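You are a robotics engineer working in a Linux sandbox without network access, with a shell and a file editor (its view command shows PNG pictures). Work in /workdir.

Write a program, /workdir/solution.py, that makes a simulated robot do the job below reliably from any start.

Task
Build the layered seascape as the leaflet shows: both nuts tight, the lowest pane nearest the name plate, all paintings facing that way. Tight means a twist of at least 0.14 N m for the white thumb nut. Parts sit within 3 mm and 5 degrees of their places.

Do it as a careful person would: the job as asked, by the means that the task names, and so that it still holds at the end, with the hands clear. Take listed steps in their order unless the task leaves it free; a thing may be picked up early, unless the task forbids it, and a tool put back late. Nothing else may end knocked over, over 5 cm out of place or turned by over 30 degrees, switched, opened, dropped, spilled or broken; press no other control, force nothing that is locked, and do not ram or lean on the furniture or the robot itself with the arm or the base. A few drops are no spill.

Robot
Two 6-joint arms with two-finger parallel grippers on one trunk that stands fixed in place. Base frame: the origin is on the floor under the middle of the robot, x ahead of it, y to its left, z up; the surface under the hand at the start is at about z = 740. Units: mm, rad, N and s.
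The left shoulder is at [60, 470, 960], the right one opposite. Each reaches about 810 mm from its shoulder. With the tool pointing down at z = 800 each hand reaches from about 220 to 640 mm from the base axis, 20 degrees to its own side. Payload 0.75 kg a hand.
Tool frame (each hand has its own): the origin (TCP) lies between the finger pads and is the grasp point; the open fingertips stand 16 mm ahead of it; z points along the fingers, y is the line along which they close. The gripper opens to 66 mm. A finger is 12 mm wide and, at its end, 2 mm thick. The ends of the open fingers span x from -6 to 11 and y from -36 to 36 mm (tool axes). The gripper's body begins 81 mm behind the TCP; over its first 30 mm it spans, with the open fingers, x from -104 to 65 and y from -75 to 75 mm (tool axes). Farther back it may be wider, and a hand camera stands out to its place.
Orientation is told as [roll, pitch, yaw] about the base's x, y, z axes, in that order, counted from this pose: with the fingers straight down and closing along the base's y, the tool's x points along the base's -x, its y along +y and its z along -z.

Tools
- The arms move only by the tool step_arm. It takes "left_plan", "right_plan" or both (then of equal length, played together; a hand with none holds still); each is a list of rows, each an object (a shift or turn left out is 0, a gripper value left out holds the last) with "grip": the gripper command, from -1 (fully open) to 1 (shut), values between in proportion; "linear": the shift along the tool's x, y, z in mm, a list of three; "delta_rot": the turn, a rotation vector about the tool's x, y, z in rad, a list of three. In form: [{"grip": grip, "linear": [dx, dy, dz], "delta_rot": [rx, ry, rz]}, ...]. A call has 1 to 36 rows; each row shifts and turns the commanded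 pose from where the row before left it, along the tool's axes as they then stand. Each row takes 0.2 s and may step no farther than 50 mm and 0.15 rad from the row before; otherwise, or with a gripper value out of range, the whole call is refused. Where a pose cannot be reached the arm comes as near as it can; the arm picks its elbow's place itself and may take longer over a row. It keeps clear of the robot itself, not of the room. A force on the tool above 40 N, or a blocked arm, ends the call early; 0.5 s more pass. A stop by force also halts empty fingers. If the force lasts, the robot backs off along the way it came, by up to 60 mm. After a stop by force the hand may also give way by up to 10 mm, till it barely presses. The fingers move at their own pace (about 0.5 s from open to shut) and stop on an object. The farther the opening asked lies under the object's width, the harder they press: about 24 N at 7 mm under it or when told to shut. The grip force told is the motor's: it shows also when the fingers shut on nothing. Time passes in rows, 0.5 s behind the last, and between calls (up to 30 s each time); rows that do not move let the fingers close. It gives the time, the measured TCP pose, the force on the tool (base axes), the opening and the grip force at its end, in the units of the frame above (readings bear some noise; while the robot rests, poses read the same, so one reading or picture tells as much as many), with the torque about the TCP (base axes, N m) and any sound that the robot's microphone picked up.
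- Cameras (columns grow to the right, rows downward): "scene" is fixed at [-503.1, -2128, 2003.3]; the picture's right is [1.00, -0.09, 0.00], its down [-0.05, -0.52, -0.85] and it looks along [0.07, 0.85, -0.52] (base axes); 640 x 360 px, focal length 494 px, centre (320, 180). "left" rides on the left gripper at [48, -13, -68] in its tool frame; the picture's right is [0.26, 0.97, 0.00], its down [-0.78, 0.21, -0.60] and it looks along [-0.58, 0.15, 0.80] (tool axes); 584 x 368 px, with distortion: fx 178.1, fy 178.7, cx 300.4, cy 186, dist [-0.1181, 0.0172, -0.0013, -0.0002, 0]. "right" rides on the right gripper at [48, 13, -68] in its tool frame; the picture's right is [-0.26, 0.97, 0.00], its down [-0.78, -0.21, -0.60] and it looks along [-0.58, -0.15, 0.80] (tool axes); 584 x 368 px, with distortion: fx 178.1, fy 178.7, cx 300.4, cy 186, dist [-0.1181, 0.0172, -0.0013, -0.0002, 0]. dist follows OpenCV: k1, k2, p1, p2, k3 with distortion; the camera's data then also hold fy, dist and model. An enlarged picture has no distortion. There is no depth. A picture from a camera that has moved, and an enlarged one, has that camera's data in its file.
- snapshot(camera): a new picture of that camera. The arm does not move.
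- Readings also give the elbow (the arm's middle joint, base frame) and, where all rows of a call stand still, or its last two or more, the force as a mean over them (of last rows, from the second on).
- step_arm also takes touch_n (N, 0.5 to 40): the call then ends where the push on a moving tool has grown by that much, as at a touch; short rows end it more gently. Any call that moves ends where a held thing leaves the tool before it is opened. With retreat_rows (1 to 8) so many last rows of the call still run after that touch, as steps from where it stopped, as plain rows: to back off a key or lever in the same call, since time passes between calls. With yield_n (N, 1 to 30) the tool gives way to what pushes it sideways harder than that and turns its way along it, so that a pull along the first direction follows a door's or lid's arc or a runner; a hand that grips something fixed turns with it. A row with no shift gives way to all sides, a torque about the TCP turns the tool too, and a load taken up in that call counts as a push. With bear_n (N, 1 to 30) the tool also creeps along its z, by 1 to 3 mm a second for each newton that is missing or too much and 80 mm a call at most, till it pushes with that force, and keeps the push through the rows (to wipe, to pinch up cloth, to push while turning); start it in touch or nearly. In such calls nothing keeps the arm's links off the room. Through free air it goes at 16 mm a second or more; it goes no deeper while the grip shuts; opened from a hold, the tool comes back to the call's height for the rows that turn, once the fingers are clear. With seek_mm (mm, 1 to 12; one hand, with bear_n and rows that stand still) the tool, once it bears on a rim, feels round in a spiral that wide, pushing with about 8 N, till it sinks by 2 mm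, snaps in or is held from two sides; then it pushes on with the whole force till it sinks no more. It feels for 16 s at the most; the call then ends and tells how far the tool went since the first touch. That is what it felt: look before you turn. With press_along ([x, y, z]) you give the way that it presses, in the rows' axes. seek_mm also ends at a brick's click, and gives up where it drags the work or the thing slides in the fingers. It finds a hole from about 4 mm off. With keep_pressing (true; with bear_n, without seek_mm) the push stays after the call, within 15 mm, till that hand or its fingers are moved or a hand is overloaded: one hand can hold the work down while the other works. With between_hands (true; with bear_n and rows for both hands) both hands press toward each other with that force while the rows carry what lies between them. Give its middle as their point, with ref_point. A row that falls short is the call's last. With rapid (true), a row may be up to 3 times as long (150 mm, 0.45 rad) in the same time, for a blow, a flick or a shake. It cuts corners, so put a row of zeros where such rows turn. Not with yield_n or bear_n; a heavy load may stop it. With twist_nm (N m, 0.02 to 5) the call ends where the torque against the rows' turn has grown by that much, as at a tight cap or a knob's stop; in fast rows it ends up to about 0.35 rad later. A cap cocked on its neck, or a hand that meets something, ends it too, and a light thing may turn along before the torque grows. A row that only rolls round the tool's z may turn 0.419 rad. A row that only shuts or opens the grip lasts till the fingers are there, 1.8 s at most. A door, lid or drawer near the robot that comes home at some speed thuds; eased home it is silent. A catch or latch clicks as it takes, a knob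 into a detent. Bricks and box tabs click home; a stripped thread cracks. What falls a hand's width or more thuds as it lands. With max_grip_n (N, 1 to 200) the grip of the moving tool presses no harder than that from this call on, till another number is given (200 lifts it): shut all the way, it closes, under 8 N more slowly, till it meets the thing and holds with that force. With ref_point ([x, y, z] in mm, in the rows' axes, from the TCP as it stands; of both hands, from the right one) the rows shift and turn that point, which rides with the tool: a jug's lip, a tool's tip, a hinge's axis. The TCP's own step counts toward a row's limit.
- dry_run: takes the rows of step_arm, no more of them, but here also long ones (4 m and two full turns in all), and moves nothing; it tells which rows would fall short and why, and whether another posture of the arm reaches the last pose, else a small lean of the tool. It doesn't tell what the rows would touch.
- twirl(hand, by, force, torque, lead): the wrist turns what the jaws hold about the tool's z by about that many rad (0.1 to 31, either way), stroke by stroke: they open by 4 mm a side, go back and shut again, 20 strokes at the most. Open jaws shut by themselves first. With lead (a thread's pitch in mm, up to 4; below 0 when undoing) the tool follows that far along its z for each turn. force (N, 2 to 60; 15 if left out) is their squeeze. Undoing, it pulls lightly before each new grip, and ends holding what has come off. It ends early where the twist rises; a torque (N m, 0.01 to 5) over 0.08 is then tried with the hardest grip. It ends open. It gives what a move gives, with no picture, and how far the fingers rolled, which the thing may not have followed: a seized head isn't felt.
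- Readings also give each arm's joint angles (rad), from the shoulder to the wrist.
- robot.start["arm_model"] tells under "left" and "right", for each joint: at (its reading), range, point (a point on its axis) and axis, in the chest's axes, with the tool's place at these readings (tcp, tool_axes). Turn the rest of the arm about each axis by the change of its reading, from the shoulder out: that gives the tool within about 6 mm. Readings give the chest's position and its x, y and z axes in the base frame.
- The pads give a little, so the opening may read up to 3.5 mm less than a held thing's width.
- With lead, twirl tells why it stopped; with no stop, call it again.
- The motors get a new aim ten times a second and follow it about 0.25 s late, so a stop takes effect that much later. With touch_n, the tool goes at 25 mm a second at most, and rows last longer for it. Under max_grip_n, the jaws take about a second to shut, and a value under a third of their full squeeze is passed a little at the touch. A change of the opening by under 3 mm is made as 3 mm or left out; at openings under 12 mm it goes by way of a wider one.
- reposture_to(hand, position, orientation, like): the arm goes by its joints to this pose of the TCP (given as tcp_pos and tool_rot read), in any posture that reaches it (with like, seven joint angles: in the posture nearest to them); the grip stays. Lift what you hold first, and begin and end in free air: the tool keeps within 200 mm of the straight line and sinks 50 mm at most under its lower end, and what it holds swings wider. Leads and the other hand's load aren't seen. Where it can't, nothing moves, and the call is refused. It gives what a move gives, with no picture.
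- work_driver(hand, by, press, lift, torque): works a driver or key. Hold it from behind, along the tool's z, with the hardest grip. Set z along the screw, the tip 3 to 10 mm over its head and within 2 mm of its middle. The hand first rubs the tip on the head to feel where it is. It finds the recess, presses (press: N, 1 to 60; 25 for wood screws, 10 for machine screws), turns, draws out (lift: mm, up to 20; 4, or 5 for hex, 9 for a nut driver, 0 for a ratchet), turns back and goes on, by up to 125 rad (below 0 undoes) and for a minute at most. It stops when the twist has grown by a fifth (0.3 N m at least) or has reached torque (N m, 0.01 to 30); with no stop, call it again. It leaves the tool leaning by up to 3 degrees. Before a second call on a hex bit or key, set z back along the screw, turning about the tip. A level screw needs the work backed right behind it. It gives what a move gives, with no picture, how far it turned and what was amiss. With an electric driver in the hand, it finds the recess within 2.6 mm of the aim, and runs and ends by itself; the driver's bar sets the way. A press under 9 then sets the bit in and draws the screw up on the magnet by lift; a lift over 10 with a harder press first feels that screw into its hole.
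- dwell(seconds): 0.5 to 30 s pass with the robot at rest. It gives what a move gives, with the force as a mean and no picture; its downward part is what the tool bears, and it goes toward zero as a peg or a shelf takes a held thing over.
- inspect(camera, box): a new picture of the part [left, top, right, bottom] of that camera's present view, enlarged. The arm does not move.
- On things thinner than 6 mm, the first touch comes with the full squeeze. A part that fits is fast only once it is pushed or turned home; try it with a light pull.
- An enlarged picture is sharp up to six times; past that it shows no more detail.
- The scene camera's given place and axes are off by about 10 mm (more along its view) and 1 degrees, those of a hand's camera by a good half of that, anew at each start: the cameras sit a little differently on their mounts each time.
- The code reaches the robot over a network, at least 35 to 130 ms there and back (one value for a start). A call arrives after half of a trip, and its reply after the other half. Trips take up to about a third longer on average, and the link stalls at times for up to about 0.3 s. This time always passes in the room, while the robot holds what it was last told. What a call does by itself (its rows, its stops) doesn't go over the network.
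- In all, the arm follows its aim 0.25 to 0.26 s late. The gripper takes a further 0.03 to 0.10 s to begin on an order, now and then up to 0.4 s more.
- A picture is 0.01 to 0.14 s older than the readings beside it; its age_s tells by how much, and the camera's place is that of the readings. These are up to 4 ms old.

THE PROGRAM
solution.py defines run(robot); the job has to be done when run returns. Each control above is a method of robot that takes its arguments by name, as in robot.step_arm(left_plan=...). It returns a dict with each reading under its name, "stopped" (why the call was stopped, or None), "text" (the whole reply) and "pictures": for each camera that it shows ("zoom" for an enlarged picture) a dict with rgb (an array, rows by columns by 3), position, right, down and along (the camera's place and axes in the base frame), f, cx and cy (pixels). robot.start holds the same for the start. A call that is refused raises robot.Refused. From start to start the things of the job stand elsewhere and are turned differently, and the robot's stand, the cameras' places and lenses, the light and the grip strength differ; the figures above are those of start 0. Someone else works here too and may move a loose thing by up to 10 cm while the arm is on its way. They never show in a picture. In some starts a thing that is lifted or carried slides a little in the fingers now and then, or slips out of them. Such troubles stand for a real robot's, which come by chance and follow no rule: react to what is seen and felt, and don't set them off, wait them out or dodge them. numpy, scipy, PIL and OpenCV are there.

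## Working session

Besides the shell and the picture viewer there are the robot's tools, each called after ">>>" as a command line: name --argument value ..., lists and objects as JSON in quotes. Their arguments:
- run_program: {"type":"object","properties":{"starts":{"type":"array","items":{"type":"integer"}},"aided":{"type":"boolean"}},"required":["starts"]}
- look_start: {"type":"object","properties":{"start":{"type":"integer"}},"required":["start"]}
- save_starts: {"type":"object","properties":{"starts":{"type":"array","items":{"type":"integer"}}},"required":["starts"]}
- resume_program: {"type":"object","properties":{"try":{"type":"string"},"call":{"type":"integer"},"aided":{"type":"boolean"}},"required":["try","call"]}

Start 0 reads:
t: 0.0
left_tcp_pos: [326.4, 138.0, 1025.1]
left_tool_rot: [0.009, 0.007, 0.0]
left_wrist_force: [0.2, -0.1, -0.9]
left_moment: [-0.02, 0.0, -0.02]
left_opening: 66.0
left_grasp_force: 0.1
left_joint angles: [0.895, 0.237, 0.0, 1.375, 0.0, 1.541, 0.894]
left_elbow: [139.9, 370.0, 1238.0]
right_tcp_pos: [311.0, -170.0, 1052.8]
right_tool_rot: [-0.009, 0.007, 0.002]
right_wrist_force: [0.6, -0.4, -0.3]
right_moment: [-0.02, 0.0, -0.01]
right_opening: 66.0
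right_grasp_force: 0.0
right_joint angles: [0.874, 0.113, 0.0, 1.452, 0.0, 1.587, 0.871]
right_elbow: [119.9, -397.9, 1251.1]
chest position: [-0.0, 0.1, 960.0]
chest axes: [[1.0, 0.0004, 0.0], [-0.0004, 1.0, 0.0], [0.0, 0.0, 1.0]]
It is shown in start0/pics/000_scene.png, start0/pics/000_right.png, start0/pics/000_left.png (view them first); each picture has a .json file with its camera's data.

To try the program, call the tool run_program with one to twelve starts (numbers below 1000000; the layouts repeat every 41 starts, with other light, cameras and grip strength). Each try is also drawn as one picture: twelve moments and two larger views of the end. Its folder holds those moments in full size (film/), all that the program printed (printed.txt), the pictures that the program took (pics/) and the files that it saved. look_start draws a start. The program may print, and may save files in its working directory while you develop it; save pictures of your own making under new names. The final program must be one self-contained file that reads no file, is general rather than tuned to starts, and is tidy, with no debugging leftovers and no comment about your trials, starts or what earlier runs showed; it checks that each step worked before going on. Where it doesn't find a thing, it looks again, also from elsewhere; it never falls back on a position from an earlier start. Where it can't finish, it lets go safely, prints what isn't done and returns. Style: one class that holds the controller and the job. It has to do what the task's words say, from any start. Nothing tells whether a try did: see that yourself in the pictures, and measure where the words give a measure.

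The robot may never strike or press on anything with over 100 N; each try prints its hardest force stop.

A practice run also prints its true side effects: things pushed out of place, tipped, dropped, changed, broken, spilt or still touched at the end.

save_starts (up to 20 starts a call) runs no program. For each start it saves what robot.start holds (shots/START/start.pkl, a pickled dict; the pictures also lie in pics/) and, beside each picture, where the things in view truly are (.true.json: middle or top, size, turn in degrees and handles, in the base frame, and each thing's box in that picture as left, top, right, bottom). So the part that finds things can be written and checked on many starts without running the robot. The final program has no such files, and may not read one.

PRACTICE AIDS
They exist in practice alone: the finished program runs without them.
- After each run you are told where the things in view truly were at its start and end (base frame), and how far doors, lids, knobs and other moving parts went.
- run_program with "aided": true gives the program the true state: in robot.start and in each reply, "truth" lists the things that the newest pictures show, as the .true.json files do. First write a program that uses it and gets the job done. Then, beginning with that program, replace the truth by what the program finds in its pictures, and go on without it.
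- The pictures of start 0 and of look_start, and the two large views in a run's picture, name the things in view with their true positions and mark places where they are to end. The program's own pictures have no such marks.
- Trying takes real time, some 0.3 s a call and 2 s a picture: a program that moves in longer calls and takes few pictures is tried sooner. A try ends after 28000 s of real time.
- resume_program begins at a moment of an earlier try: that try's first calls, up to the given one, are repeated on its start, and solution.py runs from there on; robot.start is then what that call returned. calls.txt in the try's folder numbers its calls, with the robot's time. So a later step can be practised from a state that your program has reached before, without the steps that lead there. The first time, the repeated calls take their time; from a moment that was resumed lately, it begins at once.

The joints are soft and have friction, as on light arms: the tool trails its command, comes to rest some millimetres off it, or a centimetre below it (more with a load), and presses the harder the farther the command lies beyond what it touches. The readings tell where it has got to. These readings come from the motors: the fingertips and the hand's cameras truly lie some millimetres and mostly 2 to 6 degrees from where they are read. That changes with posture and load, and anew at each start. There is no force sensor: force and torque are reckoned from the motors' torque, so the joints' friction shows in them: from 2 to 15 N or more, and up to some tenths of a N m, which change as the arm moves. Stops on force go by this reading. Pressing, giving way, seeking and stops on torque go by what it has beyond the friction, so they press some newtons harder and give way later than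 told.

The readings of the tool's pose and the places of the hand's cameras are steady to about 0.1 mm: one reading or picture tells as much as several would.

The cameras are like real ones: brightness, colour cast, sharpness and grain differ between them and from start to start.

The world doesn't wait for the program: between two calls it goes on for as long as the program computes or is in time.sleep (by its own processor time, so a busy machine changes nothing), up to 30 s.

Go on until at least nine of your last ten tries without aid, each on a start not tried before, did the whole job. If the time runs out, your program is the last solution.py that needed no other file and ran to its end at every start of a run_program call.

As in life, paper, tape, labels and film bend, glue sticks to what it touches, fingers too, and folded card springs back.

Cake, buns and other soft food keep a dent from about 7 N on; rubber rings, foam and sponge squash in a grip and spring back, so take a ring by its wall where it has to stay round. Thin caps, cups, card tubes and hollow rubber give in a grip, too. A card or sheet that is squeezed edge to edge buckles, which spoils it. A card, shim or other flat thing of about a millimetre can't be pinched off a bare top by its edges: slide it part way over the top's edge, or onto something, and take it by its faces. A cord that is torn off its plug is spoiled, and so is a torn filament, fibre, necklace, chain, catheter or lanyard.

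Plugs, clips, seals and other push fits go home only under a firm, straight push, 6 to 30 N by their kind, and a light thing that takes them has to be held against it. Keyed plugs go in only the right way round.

```bash
cd /workdir; ls -laR . | head -60; cat start0/pics/*.json; nproc; free -g; python3 -V
```

```text
.:
total 16
drwxr-xr-x  4 agent agent 4096 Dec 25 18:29 .
drwxr-xr-x 22 root  root  4096 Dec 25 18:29 ..
drwxr-xr-x  2 agent agent 4096 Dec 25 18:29 pics
drwxr-xr-x  3 agent agent 4096 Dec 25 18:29 start0

./pics:
total 8
drwxr-xr-x 2 agent agent 4096 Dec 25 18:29 .
drwxr-xr-x 4 agent agent 4096 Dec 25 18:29 ..

./start0:
total 12
drwxr-xr-x 3 agent agent 4096 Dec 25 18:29 .
drwxr-xr-x 4 agent agent 4096 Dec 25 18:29 ..
drwxr-xr-x 2 agent agent 4096 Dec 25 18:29 pics

./start0/pics:
total 1040
drwxr-xr-x 2 agent agent   4096 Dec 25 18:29 .
drwxr-xr-x 3 agent agent   4096 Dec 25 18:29 ..
-rw-r--r-- 1 agent agent    275 Jan  1  1970 000_left.json
-rw-r--r-- 1 agent agent 356124 Jan  1  1970 000_left.png
-rw-r--r-- 1 agent agent    277 Jan  1  1970 000_right.json
-rw-r--r-- 1 agent agent 336362 Jan  1  1970 000_right.png
-rw-r--r-- 1 agent agent    199 Jan  1  1970 000_scene.json
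-rw-r--r-- 1 agent agent 345292 Jan  1  1970 000_scene.png
{"position": [279.9, 124.9, 1093.4], "right": [-0.257, 0.9663, 0.0106], "down": [0.7795, 0.2009, 0.5933], "along": [0.5712, 0.1607, -0.8049], "f": 178.1, "cx": 300.4, "cy": 186.0, "fy": 178.7, "dist": [-0.1181, 0.0172, -0.0013, -0.0002, 0], "model": "radial", "age_s": 0.036}{"position": [264.2, -157.5, 1121.4], "right": [0.2531, 0.9673, -0.0102], "down": [0.7808, -0.198, 0.5925], "along": [0.5712, -0.158, -0.8055], "f": 178.1, "cx": 300.4, "cy": 186.0, "fy": 178.7, "dist": [-0.1181, 0.0172, -0.0013, -0.0002, 0], "model": "radial", "age_s": 0.054}{"position": [-503.1, -2128.0, 2003.3], "right": [0.9962, -0.0872, 0.0], "down": [-0.0457, -0.5218, -0.8518], "along": [0.0743, 0.8486, -0.5238], "f": 494.5, "cx": 320.0, "cy": 180.0, "age_s": 0.082}2
               total        used        free      shared  buff/cache   available
Mem:               3           0           3           0           0           3
Swap:              0           0           0
Python 3.13.15
```

View /workdir/start0/pics/000_scene.png

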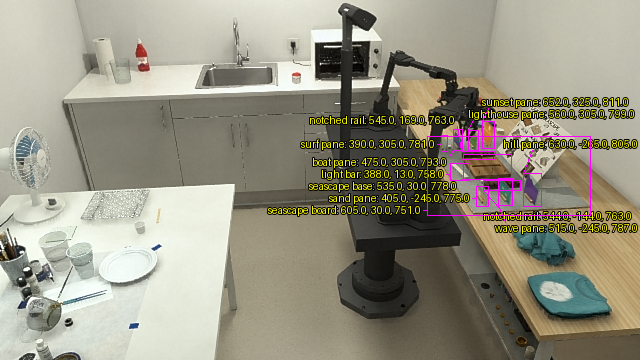

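View /workdir/start0/pics/000_right.png

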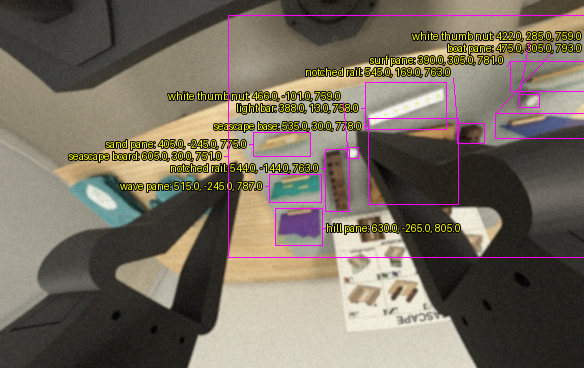

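View /workdir/start0/pics/000_left.png

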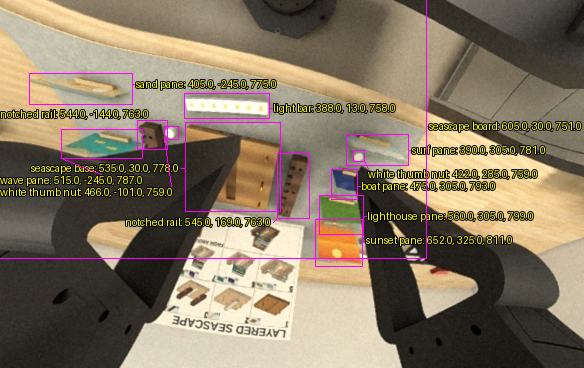

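>>> save_starts --starts '[0,1,2,3,4,5,6,7,8,9,10,11,12,13,14,15,16,17,18,19]'

```text
shots/0: start.pkl, pics/000_scene.true.json, pics/000_right.true.json, pics/000_left.true.json
shots/1: start.pkl, pics/000_scene.true.json, pics/000_right.true.json, pics/000_left.true.json
shots/2: start.pkl, pics/000_scene.true.json, pics/000_right.true.json, pics/000_left.true.json
shots/3: start.pkl, pics/000_scene.true.json, pics/000_right.true.json, pics/000_left.true.json
shots/4: start.pkl, pics/000_scene.true.json, pics/000_right.true.json, pics/000_left.true.json
shots/5: start.pkl, pics/000_scene.true.json, pics/000_right.true.json, pics/000_left.true.json
shots/6: start.pkl, pics/000_scene.true.json, pics/000_right.true.json, pics/000_left.true.json
shots/7: start.pkl, pics/000_scene.true.json, pics/000_right.true.json, pics/000_left.true.json
shots/8: start.pkl, pics/000_scene.true.json, pics/000_right.true.json, pics/000_left.true.json
shots/9: start.pkl, pics/000_scene.true.json, pics/000_right.true.json, pics/000_left.true.json
shots/10: start.pkl, pics/000_scene.true.json, pics/000_right.true.json, pics/000_left.true.json
shots/11: start.pkl, pics/000_scene.true.json, pics/000_right.true.json, pics/000_left.true.json
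shots/12: start.pkl, pics/000_scene.true.json, pics/000_right.true.json, pics/000_left.true.json
shots/13: start.pkl, pics/000_scene.true.json, pics/000_right.true.json, pics/000_left.true.json
shots/14: start.pkl, pics/000_scene.true.json, pics/000_right.true.json, pics/000_left.true.json
shots/15: start.pkl, pics/000_scene.true.json, pics/000_right.true.json, pics/000_left.true.json
shots/16: start.pkl, pics/000_scene.true.json, pics/000_right.true.json, pics/000_left.true.json
shots/17: start.pkl, pics/000_scene.true.json, pics/000_right.true.json, pics/000_left.true.json
shots/18: start.pkl, pics/000_scene.true.json, pics/000_right.true.json, pics/000_left.true.json
shots/19: start.pkl, pics/000_scene.true.json, pics/000_right.true.json, pics/000_left.true.json
```

>>> look_start --start 1

```text
t: 0.0
left_tcp_pos: [270.8, 103.6, 1065.4]
left_tool_rot: [0.008, 0.007, -0.002]
left_wrist_force: [0.2, -0.7, 0.7]
left_moment: [0.0, -0.04, 0.01]
left_opening: 65.9
left_grasp_force: 0.1
left_joint angles: [1.049, 0.229, 0.0, 1.253, 0.002, 1.672, 1.045]
left_elbow: [123.0, 360.8, 1239.0]
right_tcp_pos: [365.4, -256.2, 1008.9]
right_tool_rot: [-0.005, 0.007, 0.002]
right_wrist_force: [0.5, 0.0, -0.6]
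right_moment: [0.05, -0.02, -0.04]
right_opening: 65.9
right_grasp_force: 0.0
right_joint angles: [0.611, 0.063, 0.0, 1.665, 0.0, 1.422, 0.609]
right_elbow: [124.1, -424.8, 1256.0]
chest position: [-0.1, 0.1, 960.1]
chest axes: [[1.0, 0.0, 0.0], [0.0, 1.0, 0.0], [0.0, 0.0, 1.0]]
pictures: runs/002_start1/pics/000_scene.png, runs/002_start1/pics/000_right.png, runs/002_start1/pics/000_left.png
```

```bash
cd /workdir; cat shots/0/pics/000_left.true.json; echo; cat shots/0/pics/000_scene.true.json; echo; python3 -c "
import pickle
d=pickle.load(open('shots/0/start.pkl','rb'))
for k,v in d.items():
    if k=='pictures':
        for c,p in v.items(): print(c,{a:(b if a!='rgb' else b.shape) for a,b in p.items()})
    else: print(k,repr(v))
"; pip list 2>/dev/null; which gcc g++ cc
```

```text
{"time_s": 0.0, "things": [{"name": "seascape base", "centre": [535.0, 30.0, 778.0], "size": [184.0, 184.0, 56.0], "yaw": -90.0, "tilt": 0, "foot_top_z": [750.0, 806.0], "box": [185, 122, 280, 211]}, {"name": "light bar", "centre": [388.0, 13.0, 758.0], "size": [22.0, 150.0, 16.0], "yaw": 10.0, "tilt": 0, "foot_top_z": [750.0, 766.0], "box": [184, 93, 269, 118]}, {"name": "notched rail", "centre": [545.0, 169.0, 763.0], "size": [34.0, 172.0, 26.0], "yaw": 90.0, "tilt": 0, "foot_top_z": [750.0, 776.0], "box": [277, 153, 309, 218]}, {"name": "notched rail", "centre": [544.0, -144.0, 763.0], "size": [34.0, 172.0, 26.0], "yaw": 91.0, "tilt": 0, "foot_top_z": [750.0, 776.0], "box": [137, 120, 167, 149]}, {"name": "sand pane", "centre": [405.0, -245.0, 775.0], "size": [120.0, 5.0, 50.0], "yaw": -90.0, "tilt": 0, "foot_top_z": [750.0, 800.0], "box": [29, 73, 132, 104]}, {"name": "surf pane", "centre": [390.0, 305.0, 781.0], "size": [120.0, 5.0, 62.0], "yaw": -90.0, "tilt": 0, "foot_top_z": [750.0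, 812.0], "box": [346, 134, 408, 165]}, {"name": "wave pane", "centre": [515.0, -245.0, 787.0], "size": [120.0, 5.0, 74.0], "yaw": -90.0, "tilt": 0, "foot_top_z": [750.0, 824.0], "box": [61, 129, 142, 158]}, {"name": "boat pane", "centre": [475.0, 305.0, 793.0], "size": [120.0, 5.0, 86.0], "yaw": -90.0, "tilt": 0, "foot_top_z": [750.0, 836.0], "box": [331, 169, 357, 199]}, {"name": "lighthouse pane", "centre": [560.0, 305.0, 799.0], "size": [120.0, 5.0, 98.0], "yaw": -90.0, "tilt": 0, "foot_top_z": [750.0, 848.0], "box": [319, 195, 363, 234]}, {"name": "hill pane", "centre": [630.0, -265.0, 805.0], "size": [120.0, 5.0, 110.0], "yaw": -90.0, "tilt": 0, "foot_top_z": [750.0, 860.0]}, {"name": "sunset pane", "centre": [652.0, 325.0, 811.0], "size": [120.0, 5.0, 122.0], "yaw": -90.0, "tilt": 2, "foot_top_z": [750.0, 872.0], "box": [315, 219, 362, 266]}, {"name": "white thumb nut", "centre": [466.0, -101.0, 759.0], "size": [20.0, 20.0, 18.0], "yaw": 167.0, "tilt": 0, "foot_top_z": [750.0, 768.0], "box": [164, 126, 178, 139]}, {"name": "white thumb nut", "centre": [422.0, 285.0, 759.0], "size": [20.0, 20.0, 18.0], "yaw": -178.0, "tilt": 0, "foot_top_z": [750.0, 768.0], "box": [353, 150, 364, 161]}, {"name": "seascape board", "centre": [605.0, 30.0, 751.0], "size": [760.0, 550.0, 22.0], "yaw": -90.0, "tilt": 0, "foot_top_z": [740.0, 762.0], "box": [-32, -7, 426, 258]}]}
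{"time_s": 0.0, "things": [{"name": "seascape base", "centre": [535.0, 30.0, 778.0], "size": [184.0, 184.0, 56.0], "yaw": -90.0, "tilt": 0, "foot_top_z": [750.0, 806.0], "box": [463, 154, 511, 179]}, {"name": "light bar", "centre": [388.0, 13.0, 758.0], "size": [22.0, 150.0, 16.0], "yaw": 10.0, "tilt": 0, "foot_top_z": [750.0, 766.0], "box": [450, 163, 469, 180]}, {"name": "notched rail", "centre": [545.0, 169.0, 763.0], "size": [34.0, 172.0, 26.0], "yaw": 90.0, "tilt": 0, "foot_top_z": [750.0, 776.0], "box": [461, 151, 495, 159]}, {"name": "notched rail", "centre": [544.0, -144.0, 763.0], "size": [34.0, 172.0, 26.0], "yaw": 91.0, "tilt": 0, "foot_top_z": [750.0, 776.0], "box": [483, 180, 520, 190]}, {"name": "sand pane", "centre": [405.0, -245.0, 775.0], "size": [120.0, 5.0, 50.0], "yaw": -90.0, "tilt": 0, "foot_top_z": [750.0, 800.0], "box": [476, 186, 488, 206]}, {"name": "surf pane", "centre": [390.0, 305.0, 781.0], "size": [120.0, 5.0, 62.0], "yaw": -90.0, "tilt": 0, "foot_top_z": [750.0, 812.0], "box": [441, 135, 447, 151]}, {"name": "wave pane", "centre": [515.0, -245.0, 787.0], "size": [120.0, 5.0, 74.0], "yaw": -90.0, "tilt": 0, "foot_top_z": [750.0, 824.0], "box": [498, 178, 512, 205]}, {"name": "boat pane", "centre": [475.0, 305.0, 793.0], "size": [120.0, 5.0, 86.0], "yaw": -90.0, "tilt": 0, "foot_top_z": [750.0, 836.0], "box": [453, 129, 462, 150]}, {"name": "lighthouse pane", "centre": [560.0, 305.0, 799.0], "size": [120.0, 5.0, 98.0], "yaw": -90.0, "tilt": 0, "foot_top_z": [750.0, 848.0], "box": [468, 130, 478, 150]}, {"name": "hill pane", "centre": [630.0, -265.0, 805.0], "size": [120.0, 5.0, 110.0], "yaw": -90.0, "tilt": 0, "foot_top_z": [750.0, 860.0], "box": [523, 173, 541, 206]}, {"name": "sunset pane", "centre": [652.0, 325.0, 811.0], "size": [120.0,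 5.0, 122.0], "yaw": -90.0, "tilt": 2, "foot_top_z": [750.0, 872.0], "box": [482, 121, 494, 148]}, {"name": "white thumb nut", "centre": [466.0, -101.0, 759.0], "size": [20.0, 20.0, 18.0], "yaw": 167.0, "tilt": 0, "foot_top_z": [750.0, 768.0]}, {"name": "white thumb nut", "centre": [422.0, 285.0, 759.0], "size": [20.0, 20.0, 18.0], "yaw": -178.0, "tilt": 0, "foot_top_z": [750.0, 768.0]}, {"name": "seascape board", "centre": [605.0, 30.0, 751.0], "size": [760.0, 550.0, 22.0], "yaw": -90.0, "tilt": 0, "foot_top_z": [740.0, 762.0], "box": [427, 136, 590, 215]}]}
stopped None
text 't: 0.0\nleft_tcp_pos: [326.4, 138.0, 1025.1]\nleft_tool_rot: [0.009, 0.007, 0.0]\nleft_wrist_force: [0.2, -0.1, -0.9]\nleft_moment: [-0.02, 0.0, -0.02]\nleft_opening: 66.0\nleft_grasp_force: 0.1\nleft_joint angles: [0.895, 0.237, 0.0, 1.375, 0.0, 1.541, 0.894]\nleft_elbow: [139.9, 370.0, 1238.0]\nright_tcp_pos: [311.0, -170.0, 1052.8]\nright_tool_rot: [-0.009, 0.007, 0.002]\nright_wrist_force: [0.6, -0.4, -0.3]\nright_moment: [-0.02, 0.0, -0.01]\nright_opening: 66.0\nright_grasp_force: 0.0\nright_joint angles: [0.874, 0.113, 0.0, 1.452, 0.0, 1.587, 0.871]\nright_elbow: [119.9, -397.9, 1251.1]\nchest position: [-0.0, 0.1, 960.0]\nchest axes: [[1.0, 0.0004, 0.0], [-0.0004, 1.0, 0.0], [0.0, 0.0, 1.0]]'
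t 0.0
left_tcp_pos [326.4, 138.0, 1025.1]
left_tool_rot [0.009, 0.007, 0.0]
left_wrist_force [0.2, -0.1, -0.9]
left_moment [-0.02, 0.0, -0.02]
left_opening 66.0
left_grasp_force 0.1
left_joint angles [0.895, 0.237, 0.0, 1.375, 0.0, 1.541, 0.894]
left_elbow [139.9, 370.0, 1238.0]
right_tcp_pos [311.0, -170.0, 1052.8]
right_tool_rot [-0.009, 0.007, 0.002]
right_wrist_force [0.6, -0.4, -0.3]
right_moment [-0.02, 0.0, -0.01]
right_opening 66.0
right_grasp_force 0.0
right_joint angles [0.874, 0.113, 0.0, 1.452, 0.0, 1.587, 0.871]
right_elbow [119.9, -397.9, 1251.1]
chest position [-0.0, 0.1, 960.0]
chest axes [[1.0, 0.0004, 0.0], [-0.0004, 1.0, 0.0], [0.0, 0.0, 1.0]]
scene {'position': array([ -503.1, -2128. ,  2003.3]), 'right': array([ 0.9962, -0.0872,  0.    ]), 'down': array([-0.0457, -0.5218, -0.8518]), 'along': array([ 0.0743,  0.8486, -0.5238]), 'f': 494.5, 'cx': 320.0, 'cy': 180.0, 'age_s': 0.082, 'rgb': (360, 640, 3)}
right {'position': array([ 264.2, -157.5, 1121.4]), 'right': array([ 0.2531,  0.9673, -0.0102]), 'down': array([ 0.7808, -0.198 ,  0.5925]), 'along': array([ 0.5712, -0.158 , -0.8055]), 'f': 178.1, 'cx': 300.4, 'cy': 186.0, 'fy': 178.7, 'dist': array([-0.1181,  0.0172, -0.0013, -0.0002,  0.    ]), 'model': 'radial', 'age_s': 0.054, 'rgb': (368, 584, 3)}
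left {'position': array([ 279.9,  124.9, 1093.4]), 'right': array([-0.257 ,  0.9663,  0.0106]), 'down': array([0.7795, 0.2009, 0.5933]), 'along': array([ 0.5712,  0.1607, -0.8049]), 'f': 178.1, 'cx': 300.4, 'cy': 186.0, 'fy': 178.7, 'dist': array([-0.1181,  0.0172, -0.0013, -0.0002,  0.    ]), 'model': 'radial', 'age_s': 0.036, 'rgb': (368, 584, 3)}
arm_model {'left': {'at': [0.89466, 0.23789, 0.0, 1.37514, 0.00017, 1.5406, 0.89396], 'range': [[-3.05433, 3.05433], [-1.81514, 1.22173], [0.0, 0.0], [0.03491, 3.10669], [-3.05433, 3.05433], [-1.8326, 2.19911], [-3.05433, 3.05433]], 'point': [[60.0, 470.0, -48.0], [60.0, 470.0, 0.0], [60.0, 470.0, 0.0], [140.4, 369.7, 277.5], [265.5, 213.9, 269.1], [328.0, 135.9, 264.9], [327.2, 136.9, 160.2]], 'axis': [[0.0, 0.0, -1.0], [0.78, 0.6257, 0.0], [0.0, 0.0, 0.0], [0.78, 0.6257, 0.0], [-0.6252, 0.7794, 0.0421], [0.78, 0.6257, -0.0002], [0.0076, -0.0092, 0.9999]], 'slides': [False, False, False, False, False, False, False], 'tcp': [326.5, 137.8, 65.2], 'tool_axes': [[-1.0, 0.0, 0.0068], [0.0, 1.0, 0.0092], [-0.0068, 0.0092, -0.9999]]}, 'right': {'at': [0.87406, 0.11397, 0.0, 1.45299, 0.0007, 1.5865, 0.87162], 'range': [[-3.05433, 3.05433], [-1.81514, 1.22173], [0.0, 0.0], [0.03491, 3.10669], [-3.05433, 3.05433], [-1.8326, 2.19911], [-3.05433, 3.05433]], 'point': [[60.0, -470.0, -48.1], [60.0, -470.0, 0.0], [60.0, -470.0, 0.0], [119.9, -398.4, 291.3], [248.2, -245.1, 292.0], [312.4, -168.4, 292.4], [311.5, -169.3, 187.7]], 'axis': [[0.0, 0.0, 1.0], [-0.7669, 0.6417, 0.0], [0.0, 0.0, 0.0], [-0.7669, 0.6417, 0.0], [0.6417, 0.7669, 0.0038], [-0.7669, 0.6417, 0.0008], [-0.0083, -0.0087, -0.9999]], 'slides': [False, False, False, False, False, False, False], 'tcp': [310.8, -170.1, 92.7], 'tool_axes': [[-1.0, -0.0016, 0.0075], [-0.0017, 1.0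, -0.0086], [-0.0075, -0.0087, -0.9999]]}}which: no gcc in (/usr/local/sbin:/usr/local/bin:/usr/sbin:/usr/bin:/sbin:/bin)
which: no g++ in (/usr/local/sbin:/usr/local/bin:/usr/sbin:/usr/bin:/sbin:/bin)
which: no cc in (/usr/local/sbin:/usr/local/bin:/usr/sbin:/usr/bin:/sbin:/bin)
```

View /workdir/runs/002_start1/pics/000_left.png

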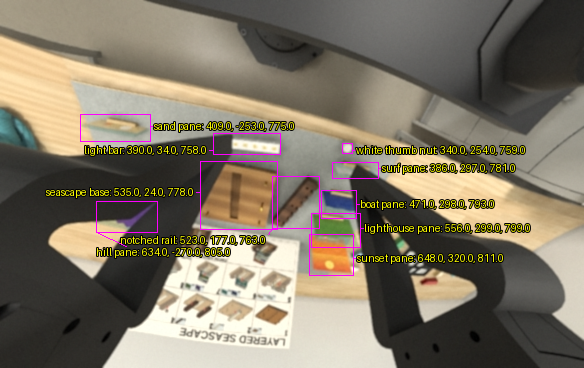

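View /workdir/runs/002_start1/pics/000_scene.png

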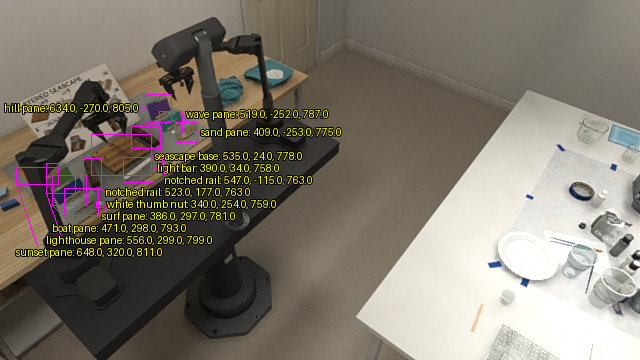

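>>> save_starts --starts '[20,21,22,23,24,25,26,27,28,29,30,31,32,33,34,35,36,37,38,39]'

```text
shots/20: start.pkl, pics/000_scene.true.json, pics/000_right.true.json, pics/000_left.true.json
shots/21: start.pkl, pics/000_scene.true.json, pics/000_right.true.json, pics/000_left.true.json
shots/22: start.pkl, pics/000_scene.true.json, pics/000_right.true.json, pics/000_left.true.json
shots/23: start.pkl, pics/000_scene.true.json, pics/000_right.true.json, pics/000_left.true.json
shots/24: start.pkl, pics/000_scene.true.json, pics/000_right.true.json, pics/000_left.true.json
shots/25: start.pkl, pics/000_scene.true.json, pics/000_right.true.json, pics/000_left.true.json
shots/26: start.pkl, pics/000_scene.true.json, pics/000_right.true.json, pics/000_left.true.json
shots/27: start.pkl, pics/000_scene.true.json, pics/000_right.true.json, pics/000_left.true.json
shots/28: start.pkl, pics/000_scene.true.json, pics/000_right.true.json, pics/000_left.true.json
shots/29: start.pkl, pics/000_scene.true.json, pics/000_right.true.json, pics/000_left.true.json
shots/30: start.pkl, pics/000_scene.true.json, pics/000_right.true.json, pics/000_left.true.json
shots/31: start.pkl, pics/000_scene.true.json, pics/000_right.true.json, pics/000_left.true.json
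shots/32: start.pkl, pics/000_scene.true.json, pics/000_right.true.json, pics/000_left.true.json
shots/33: start.pkl, pics/000_scene.true.json, pics/000_right.true.json, pics/000_left.true.json
shots/34: start.pkl, pics/000_scene.true.json, pics/000_right.true.json, pics/000_left.true.json
shots/35: start.pkl, pics/000_scene.true.json, pics/000_right.true.json, pics/000_left.true.json
shots/36: start.pkl, pics/000_scene.true.json, pics/000_right.true.json, pics/000_left.true.json
shots/37: start.pkl, pics/000_scene.true.json, pics/000_right.true.json, pics/000_left.true.json
shots/38: start.pkl, pics/000_scene.true.json, pics/000_right.true.json, pics/000_left.true.json
shots/39: start.pkl, pics/000_scene.true.json, pics/000_right.true.json, pics/000_left.true.json
```

```bash
cd /workdir; cat > tab.py <<'E'
import json,pickle,glob,sys
for s in range(41):
    try: d=pickle.load(open(f'shots/{s}/start.pkl','rb'))
    except: continue
    T={}
    for c in ('scene','left','right'):
        for t in json.load(open(f'shots/{s}/pics/000_{c}.true.json'))['things']:
            T[(t['name'],tuple(t['centre']))]=t
    out=[]
    for k in sorted(T):
        t=T[k]
        n=t['name']
        if n in('seascape base','light bar','notched rail','white thumb nut','sand pane','sunset pane','hill pane','surf pane'):
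            out.append(f"{n.split()[-1] if 'pane' not in n else n[:4]}({t['centre'][0]:.0f},{t['centre'][1]:.0f},{t['centre'][2]:.0f}|{t['yaw']:.0f})")
    print(s,' '.join(out))
E
python3 tab.py
```

```text
0 hill(630,-265,805|-90) bar(388,13,758|10) rail(544,-144,763|91) rail(545,169,763|90) sand(405,-245,775|-90) base(535,30,778|-90) suns(652,325,811|-90) surf(390,305,781|-90) nut(422,285,759|-178) nut(466,-101,759|167)
1 hill(634,-270,805|-89) bar(390,34,758|7) rail(523,177,763|-110) rail(547,-115,763|-89) sand(409,-253,775|-89) base(535,24,778|-89) suns(648,320,811|-89) surf(386,297,781|-89) nut(340,254,759|17) nut(467,-219,759|-22)
2 hill(573,-252,805|-90) bar(327,42,758|0) rail(487,182,763|90) rail(488,-97,763|-90) sand(348,-233,775|-90) base(477,42,778|-90) suns(594,338,811|-90) surf(332,317,781|-90) nut(284,162,759|100) nut(469,320,759|-176)
3 hill(572,-263,805|-90) bar(298,-63,758|6) rail(484,171,763|90) rail(486,-108,763|-90) sand(347,-244,775|-90) base(475,31,778|-90) suns(591,327,811|-90) surf(329,306,781|-90) nut(346,-72,759|39) nut(351,220,759|-175)
4 hill(621,-271,805|-91) bar(370,65,758|-152) rail(539,-113,763|-91) rail(544,165,763|89) sand(396,-247,775|-91) base(531,26,778|-91) suns(654,319,811|-91) surf(391,304,781|-91) nut(420,204,759|76) nut(459,-198,759|127)
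5 hill(635,-281,805|-89) bar(376,-80,758|-164) rail(478,180,763|85) rail(548,-126,763|-89) sand(410,-264,775|-89) base(535,13,778|-89) suns(648,310,811|-89) surf(386,285,781|-89) nut(343,210,759|65) nut(706,-221,759|-53)
6 hill(624,-257,805|-86) bar(327,125,758|-168) rail(486,-116,763|-74) rail(507,170,763|94) sand(398,-253,775|-86) base(507,31,778|-86) suns(603,333,811|-86) surf(343,294,781|-86) nut(308,258,759|-45) nut(347,-164,759|-152)
7 hill(627,-266,805|-89) bar(388,6,758|-175) rail(535,167,763|91) rail(540,-112,763|-89) sand(402,-250,775|-89) base(527,27,778|-89) suns(639,324,811|-89) surf(377,300,781|-89) nut(331,280,759|159) nut(338,-171,759|-34)
8 hill(580,-315,805|-90) bar(336,-68,758|-177) rail(299,290,763|175) rail(495,-159,763|-90) sand(355,-295,775|-90) base(485,-20,778|-90) suns(603,275,811|-90) surf(340,255,781|-90) nut(375,277,759|30) nut(430,-261,759|27)
9 hill(592,-153,805|-88) bar(337,133,758|2) rail(491,278,763|92) rail(502,0,763|-88) sand(367,-141,775|-88) base(487,139,778|-88) suns(593,438,811|-88) surf(332,408,781|-88) nut(289,80,759|-85) nut(358,14,759|51)
10 hill(621,-277,805|-91) bar(351,5,758|-172) rail(538,-120,763|-91) rail(542,158,763|89) sand(396,-254,775|-91) base(530,19,778|-91) suns(652,312,811|-91) surf(389,296,781|-91) nut(434,206,759|-133)
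11 hill(578,-312,805|-89) bar(330,-19,758|1) rail(489,122,763|91) rail(492,-157,763|-89) sand(353,-294,775|-89) base(480,-18,778|-89) suns(595,279,811|-89) surf(333,256,781|-89) nut(294,-168,759|-113) nut(389,334,759|-65)
12 hill(630,-265,805|-90) bar(385,30,758|0) rail(459,-184,763|-166) rail(523,194,763|-104) sand(405,-245,775|-90) base(535,30,778|-90) suns(652,325,811|-90) surf(390,305,781|-90) nut(345,288,759|-107) nut(364,-219,759|-116)
13 hill(616,-284,805|-90) bar(371,12,758|0) rail(531,-128,763|-90) rail(531,151,763|90) sand(391,-264,775|-90) base(521,11,778|-90) suns(639,306,811|-90) surf(377,287,781|-90) nut(360,180,759|64) nut(492,226,759|147)
14 hill(618,-270,805|-90) bar(354,41,758|167) rail(533,165,763|90) rail(537,-215,763|-2) sand(393,-250,775|-90) base(523,25,778|-90) suns(640,320,811|-90) surf(377,300,781|-90) nut(372,148,759|-7) nut(409,204,759|140)
15 hill(630,-262,805|-89) bar(361,-61,758|-169) rail(540,171,763|91) rail(543,-107,763|-89) sand(405,-245,775|-89) base(532,32,778|-89) suns(646,328,811|-89) surf(383,305,781|-89) nut(415,205,759|-178) nut(438,-195,759|-32)
16 hill(597,-333,805|-88) bar(342,-47,758|2) rail(497,98,763|92) rail(507,-180,763|-88) sand(371,-321,775|-88) base(492,-42,778|-88) suns(599,257,811|-88) surf(337,228,781|-88) nut(386,254,759|-42) nut(505,-230,759|91)
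17 hill(563,-167,805|-86) bar(304,75,758|4) rail(441,-57,763|88) rail(448,260,763|94) sand(338,-164,775|-86) base(448,120,778|-86) suns(544,423,811|-86) surf(284,384,781|-86) nut(414,307,759|-129) nut(517,-129,759|-38)
18 hill(569,-319,805|-91) bar(304,-105,758|-3) rail(443,-177,763|92) rail(495,117,763|89) sand(344,-294,775|-91) base(508,-47,778|-177) suns(606,270,811|-91) surf(343,256,781|-91) nut(380,-279,759|-171) nut(388,326,759|110)
19 hill(580,-315,805|-90) bar(313,-47,758|4) rail(495,-159,763|-90) rail(495,119,763|90) sand(355,-295,775|-90) base(485,-20,778|-90) suns(603,275,811|-90) surf(340,255,781|-90) nut(417,356,759|-9)
20 hill(566,-116,805|-90) bar(328,205,758|172) rail(483,41,763|-90) rail(485,319,763|90) sand(342,-94,775|-90) base(474,180,778|-90) suns(594,474,811|-90) surf(331,456,781|-90) nut(285,53,759|-82) nut(326,89,759|-125)
21 hill(575,-331,805|-90) bar(310,88,758|14) rail(492,103,763|90) rail(496,-187,763|-76) sand(350,-310,775|-90) base(481,-36,778|-90) suns(600,259,811|-90) surf(337,240,781|-90) nut(297,-282,759|-56) nut(377,316,759|124)
22 hill(587,-262,805|-88) bar(352,-14,758|4) rail(490,169,763|92) rail(498,-109,763|-88) sand(362,-249,775|-88) base(484,30,778|-88) suns(593,328,811|-88) surf(331,301,781|-88) nut(313,141,759|-162) nut(407,-164,759|-111)
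23 hill(585,-242,805|-89) bar(333,48,758|1) rail(370,205,763|100) rail(497,-88,763|-89) sand(360,-227,775|-89) base(502,53,778|-96) suns(594,349,811|-89) surf(332,323,781|-89) nut(311,-163,759|100) nut(389,319,759|-93)
24 hill(630,-265,805|-90) bar(434,278,758|-10) rail(514,-133,763|85) rail(545,169,763|90) sand(405,-245,775|-90) base(433,40,778|90) suns(653,325,811|-90) surf(390,305,781|-90) nut(421,167,759|-38) nut(564,-221,759|149)
25 hill(578,-276,805|-90) bar(335,83,758|171) rail(493,-120,763|-90) rail(494,158,763|90) sand(353,-256,775|-90) base(483,19,778|-90) suns(601,314,811|-90) surf(339,294,781|-90) nut(293,-59,759|-101) nut(361,-146,759|-128)
26 hill(627,-273,805|-90) bar(344,-61,758|-2) rail(538,161,763|90) rail(540,-118,763|-90) sand(402,-255,775|-90) base(529,21,778|-90) suns(644,317,811|-90) surf(382,295,781|-90) nut(416,177,759|-94) nut(430,-193,759|27)
27 hill(578,-312,805|-89) bar(329,-19,758|1) rail(488,122,763|91) rail(491,-157,763|-89) sand(353,-294,775|-89) base(479,-18,778|-89) suns(594,279,811|-89) surf(331,256,781|-89) nut(359,333,759|-98)
28 hill(554,-160,805|-87) bar(277,155,758|-175) rail(452,289,763|109) rail(462,-9,763|-87) sand(329,-151,775|-87) base(445,130,778|-87) suns(549,430,811|-87) surf(287,398,781|-87) nut(303,17,759|60) nut(394,-119,759|-136)
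29 hill(580,-315,805|-90) bar(330,-57,758|-4) rail(495,-159,763|-90) rail(495,119,763|90) sand(355,-295,775|-90) base(485,-20,778|-90) suns(602,275,811|-90) surf(340,255,781|-90) nut(437,-255,759|-5) nut(456,372,749|35)
30 hill(530,-315,805|-90) bar(307,-62,758|-173) rail(445,-159,763|-90) rail(445,119,763|90) sand(305,-295,775|-90) base(435,-20,778|-90) suns(552,275,811|-90) surf(290,255,781|-90) nut(271,172,759|-92) nut(401,322,759|-5)
31 hill(558,-262,805|-87) bar(300,22,758|3) rail(453,168,763|93) rail(622,-293,763|-13) sand(332,-252,775|-87) base(450,29,778|-87) suns(554,329,811|-87) surf(293,297,781|-87) nut(288,136,759|-158) nut(323,-163,759|15)
32 hill(639,-327,805|-89) bar(405,-62,758|-1) rail(547,106,763|91) rail(551,-172,763|-89) sand(413,-310,775|-89) base(539,-33,778|-89) suns(652,264,811|-89) surf(390,240,781|-89) nut(543,341,759|24) nut(598,-289,759|10)
33 hill(578,-318,805|-90) bar(331,-25,758|0) rail(490,116,763|90) rail(492,-163,763|-90) sand(353,-300,775|-90) base(481,-24,778|-90) suns(596,272,811|-90) surf(334,250,781|-90) nut(288,-135,759|156) nut(294,270,759|30)
34 hill(576,-271,805|-90) bar(329,22,758|0) rail(427,-147,763|84) rail(488,162,763|90) sand(351,-253,775|-90) base(479,23,778|-90) suns(594,319,811|-90) surf(332,297,781|-90) nut(453,212,759|172) nut(531,-237,759|8)
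35 hill(628,-282,805|-90) bar(376,3,758|-152) rail(470,-183,763|1) rail(546,153,763|90) sand(404,-261,775|-90) base(535,14,778|-90) suns(654,308,811|-90) surf(392,289,781|-90) nut(367,122,759|162) nut(554,-224,759|-30)
36 hill(625,-253,805|-90) bar(344,32,758|-177) rail(541,181,763|90) rail(552,-131,763|-86) sand(400,-233,775|-90) base(530,42,778|-90) suns(648,337,811|-90) surf(386,317,781|-90) nut(367,-129,759|0) nut(443,273,759|-108)
37 hill(627,-264,805|-90) bar(352,-178,758|-4) rail(543,-108,763|-90) rail(545,170,763|90) sand(402,-243,775|-90) base(474,34,778|-11) suns(654,326,811|-90) surf(391,307,781|-90) nut(349,178,759|-165) nut(455,-188,759|96)
38 hill(575,-325,805|-90) bar(317,-26,758|-27) rail(487,109,763|90) rail(489,-170,763|-90) sand(349,-306,775|-90) base(478,-31,778|-90) suns(594,265,811|-90) surf(332,244,781|-90) nut(324,-139,759|-155) nut(386,379,750|3)
39 hill(631,-270,805|-90) bar(407,-1,758|3) rail(423,228,763|-2) rail(475,-208,763|-2) sand(406,-251,775|-90) base(535,25,778|-90) suns(651,320,811|-90) surf(388,299,781|-90) nut(525,308,759|37) nut(573,-222,759|75)
```

```bash
cd /workdir; cat > solution.py <<'E'
import numpy as np
from PIL import Image
def run(robot):
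    print(robot.start.get('truth'))
    r=robot.inspect(camera='left',box=[150,215,310,345]); print(r['text']); print({k:v for k,v in r['pictures']['zoom'].items() if k!='rgb'}, r['pictures']['zoom']['rgb'].shape)
    r=robot.inspect(camera='left',box=[170,85,320,225])
    r=robot.inspect(camera='left',box=[300,120,420,275])
    r=robot.inspect(camera='right',box=[240,110,370,260])
    r=robot.inspect(camera='scene',box=[430,110,600,220])
    r=robot.inspect(camera='scene',box=[490,115,580,190])
    # tilt left camera toward leaflet
    r=robot.step_arm(left_plan=[{"linear":[-15,-10,0],"delta_rot":[0,0,0]}]*8); print(r['text'])
    print(r.keys(), r['pictures'].keys())
    r=robot.step_arm(left_plan=[{"linear":[0,0,0],"delta_rot":[0,-0.1,0]}]*5); print(r['text'])
    r=robot.inspect(camera='left',box=[200,100,400,300])
E
```

```text
(no output)
```

>>> run_program --starts '[0]' --aided true

```text
start 0: the program ran to its end; ended at 4 s after 9 calls; force stops 0; side effects: none; picture: runs/004_start0/film.png
truly, at the start (base frame, mm): seascape base middle [535.0, 30.0, 778.0], turned -90.0 degrees; light bar middle [388.0, 13.0, 758.0], turned 10.0 degrees; notched rail middle [545.0, 169.0, 763.0], turned 90.0 degrees; notched rail middle [544.0, -144.0, 763.0], turned 91.0 degrees; sand pane middle [405.0, -245.0, 775.0], turned -90.0 degrees; surf pane middle [390.0, 305.0, 781.0], turned -90.0 degrees; wave pane middle [515.0, -245.0, 787.0], turned -90.0 degrees; boat pane middle [475.0, 305.0, 793.0], turned -90.0 degrees; lighthouse pane middle [560.0, 305.0, 799.0], turned -90.0 degrees; hill pane middle [630.0, -265.0, 805.0], turned -90.0 degrees; sunset pane middle [652.0, 325.0, 811.0], turned -90.0 degrees; white thumb nut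 middle [466.0, -101.0, 759.0], turned 167.0 degrees; white thumb nut middle [422.0, 285.0, 759.0], turned -178.0 degrees; seascape board middle [605.0, 30.0, 751.0], turned -90.0 degrees
truly, at the end (base frame, mm): seascape base middle [535.0, 30.0, 778.0], turned -90.0 degrees; light bar middle [388.0, 13.0, 758.0], turned 10.0 degrees; notched rail middle [545.0, 169.0, 763.0], turned 90.0 degrees; notched rail middle [544.0, -144.0, 763.0], turned 91.0 degrees; sand pane middle [405.0, -245.0, 775.0], turned -90.0 degrees; surf pane middle [390.0, 305.0, 781.0], turned -90.0 degrees; wave pane middle [515.0, -245.0, 787.0], turned -90.0 degrees; boat pane middle [475.0, 305.0, 793.0], turned -90.0 degrees; lighthouse pane middle [560.0, 305.0, 799.0], turned -90.0 degrees; hill pane middle [630.0, -265.0, 805.0], turned -90.0 degrees; sunset pane middle [652.0, 325.0, 811.0], turned -90.0 degrees; white thumb nut middle [466.0, -101.0, 759.0], turned 167.0 degrees; white thumb nut middle [422.0, 285.0, 759.0], turned -178.0 degrees; seascape board middle [605.0, 30.0, 751.0], turned -90.0 degrees; seascape leaflet middle [777.0, 30.0, 883.0], turned -90.0 degrees
e': [760.0, 550.0, 22.0], 'yaw': -90.0, 'tilt': 0, 'foot_top_z': [740.0, 762.0]}]
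2.26 times; it has an f, cx and cy of its own
{'position': array([ 280. ,  124.7, 1093.4]), 'right': array([-0.2567,  0.9664,  0.0106]), 'down': array([0.7796, 0.2006, 0.5933]), 'along': array([ 0.5712,  0.1605, -0.8049]), 'f': 401.7, 'cx': 486.8, 'cy': -65.6, 'age_s': 0.039} (372, 584, 3)
t: 2.4
left_tcp_pos: [426.5, 70.9, 1027.5]
left_tool_rot: [0.002, 0.002, 0.0]
left_wrist_force: [-11.5, 11.8, -4.8]
left_moment: [-0.17, -0.13, 0.03]
left_opening: 66.0
left_grasp_force: 0.1
left_joint angles: [0.827, 0.859, 0.0, 0.312, 0.0, 1.972, 0.827]
left_elbow: [240.0, 274.0, 1110.9]
left hand out of reach, approached as far as the arm can: row 7 (row 7: the arm is stretched; short by 6.0 mm and 0.0 rad)
right_tcp_pos: [310.7, -169.9, 1052.8]
right_tool_rot: [-0.007, 0.009, 0.002]
right_wrist_force: [0.0, 0.4, 0.6]
right_moment: [0.02, -0.04, -0.04]
right_opening: 66.0
right_grasp_force: 0.1
right_joint angles: [0.874, 0.113, 0.0, 1.452, 0.003, 1.587, 0.871]
right_elbow: [119.9, -397.9, 1251.1]
left joints allow a turn about the tool's z of: [3.84, -2.094]
chest position: [-0.0, 0.1, 960.0]
chest axes: [[1.0, 0.0, 0.0], [0.0, 1.0, 0.0], [0.0, 0.0, 1.0]]
dict_keys(['stopped', 'text', 't', 'left_tcp_pos', 'left_tool_rot', 'left_wrist_force', 'left_moment', 'left_opening', 'left_grasp_force', 'left_joint angles', 'left_elbow', 'left hand out of reach, approached as far as the arm can', 'right_tcp_pos', 'right_tool_rot', 'right_wrist_force', 'right_moment', 'right_opening', 'right_grasp_force', 'right_joint angles', 'right_elbow', "left joints allow a turn about the tool's z of", 'chest position', 'chest axes', 'truth', 'pictures']) dict_keys([])
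t: 4.0
left_tcp_pos: [427.5, 68.9, 1009.4]
left_tool_rot: [0.035, -0.468, -0.014]
left_wrist_force: [12.8, -18.9, 3.6]
left_moment: [0.18, 0.23, 0.09]
left_opening: 66.0
left_grasp_force: 0.0
left_joint angles: [0.972, 0.485, 0.0, 1.121, -0.414, 1.307, 1.026]
left_elbow: [168.9, 310.9, 1198.1]
right_tcp_pos: [310.7, -169.9, 1052.8]
right_tool_rot: [-0.007, 0.009, 0.002]
right_wrist_force: [-1.0, -0.1, 0.7]
right_moment: [-0.01, -0.05, -0.05]
right_opening: 66.0
right_grasp_force: 0.0
right_joint angles: [0.874, 0.113, 0.0, 1.452, 0.003, 1.587, 0.871]
right_elbow: [119.9, -397.9, 1251.1]
left joints allow a turn about the tool's z of: [4.014, -1.92]
chest position: [-0.0, 0.1, 960.0]
chest axes: [[1.0, 0.0, 0.0], [0.0, 1.0, 0.0], [0.0, 0.0, 1.0]]
```

```bash
cd /workdir; ls -R runs/004_start0; cat runs/004_start0/calls.txt; cat runs/004_start0/pics/001*.json
```

```text
runs/004_start0:
calls.txt
film
film.png
pics
printed.txt
solution.py

runs/004_start0/film:
00_0s.png
01_0s.png
02_0s.png
03_0s.png
04_0s.png
05_0s.png
06_4s.png
07_4s.png
08_4s.png
09_4s.png
10_4s.png
11_4s.png

runs/004_start0/pics:
000_left.json
000_left.png
000_right.json
000_right.png
000_scene.json
000_scene.png
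001_zoom.json
001_zoom.png
002_zoom.json
002_zoom.png
003_zoom.json
003_zoom.png
004_zoom.json
004_zoom.png
005_zoom.json
005_zoom.png
006_zoom.json
006_zoom.png
009_zoom.json
009_zoom.png
1 0.1 s inspect
2 0.1 s inspect
3 0.2 s inspect
4 0.3 s inspect
5 0.4 s inspect
6 0.4 s inspect
7 2.4 s step_arm
8 4.0 s step_arm
9 4.0 s inspect
{"position": [280.0, 124.7, 1093.4], "right": [-0.2567, 0.9664, 0.0106], "down": [0.7796, 0.2006, 0.5933], "along": [0.5712, 0.1605, -0.8049], "f": 401.7, "cx": 486.8, "cy": -65.6, "age_s": 0.039}
```

View /workdir/runs/004_start0/film.png

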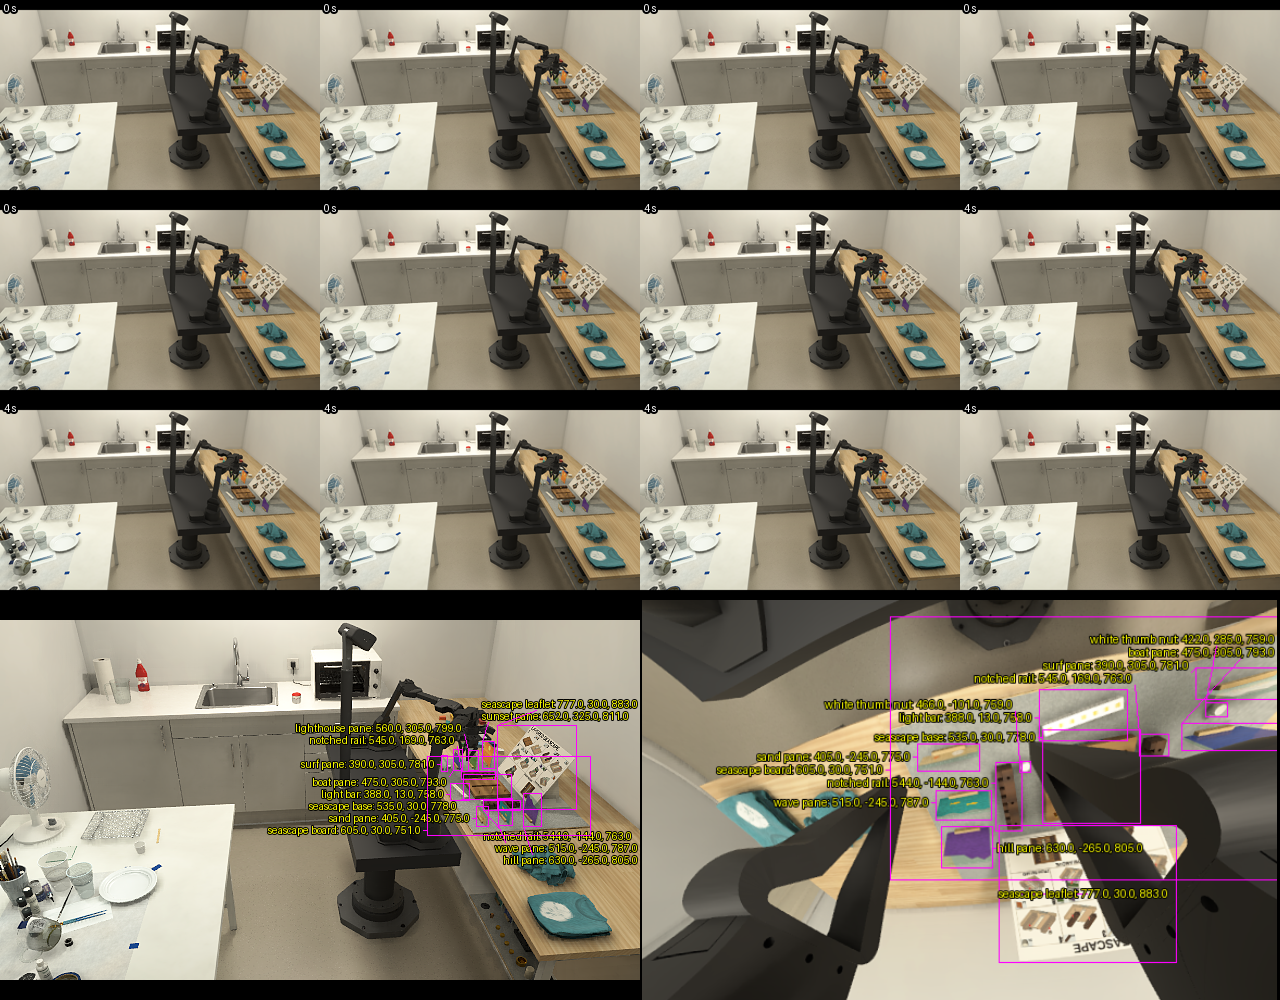

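```bash
cd /workdir; cat > mont.py <<'E'
import sys
from PIL import Image, ImageDraw
def mont(files,out,cols=2,rot=False,scale=1.0):
    ims=[Image.open(f).convert('RGB') for f in files]
    if rot: ims=[i.rotate(180) for i in ims]
    if scale!=1: ims=[i.resize((int(i.width*scale),int(i.height*scale)),Image.LANCZOS) for i in ims]
    w=max(i.width for i in ims);h=max(i.height for i in ims)
    rows=(len(ims)+cols-1)//cols
    M=Image.new('RGB',(w*cols,h*rows))
    d=ImageDraw.Draw(M)
    for k,i in enumerate(ims):
        M.paste(i,((k%cols)*w,(k//cols)*h)); d.text(((k%cols)*w+3,(k//cols)*h+3),files[k].split('/')[-1],fill=(255,0,0))
    M.save(out)
if __name__=='__main__':
    a=sys.argv
    mont(a[5:],a[1],int(a[2]),a[3]=='1',float(a[4]))
E
python3 mont.py pics/m.png 2 1 1.4 runs/004_start0/pics/00{1,2,3,4}_zoom.png;python3 mont.py pics/m2.png 2 0 1.2 runs/004_start0/pics/00{5,6,9}_zoom.png
```

```text
(no output)
```

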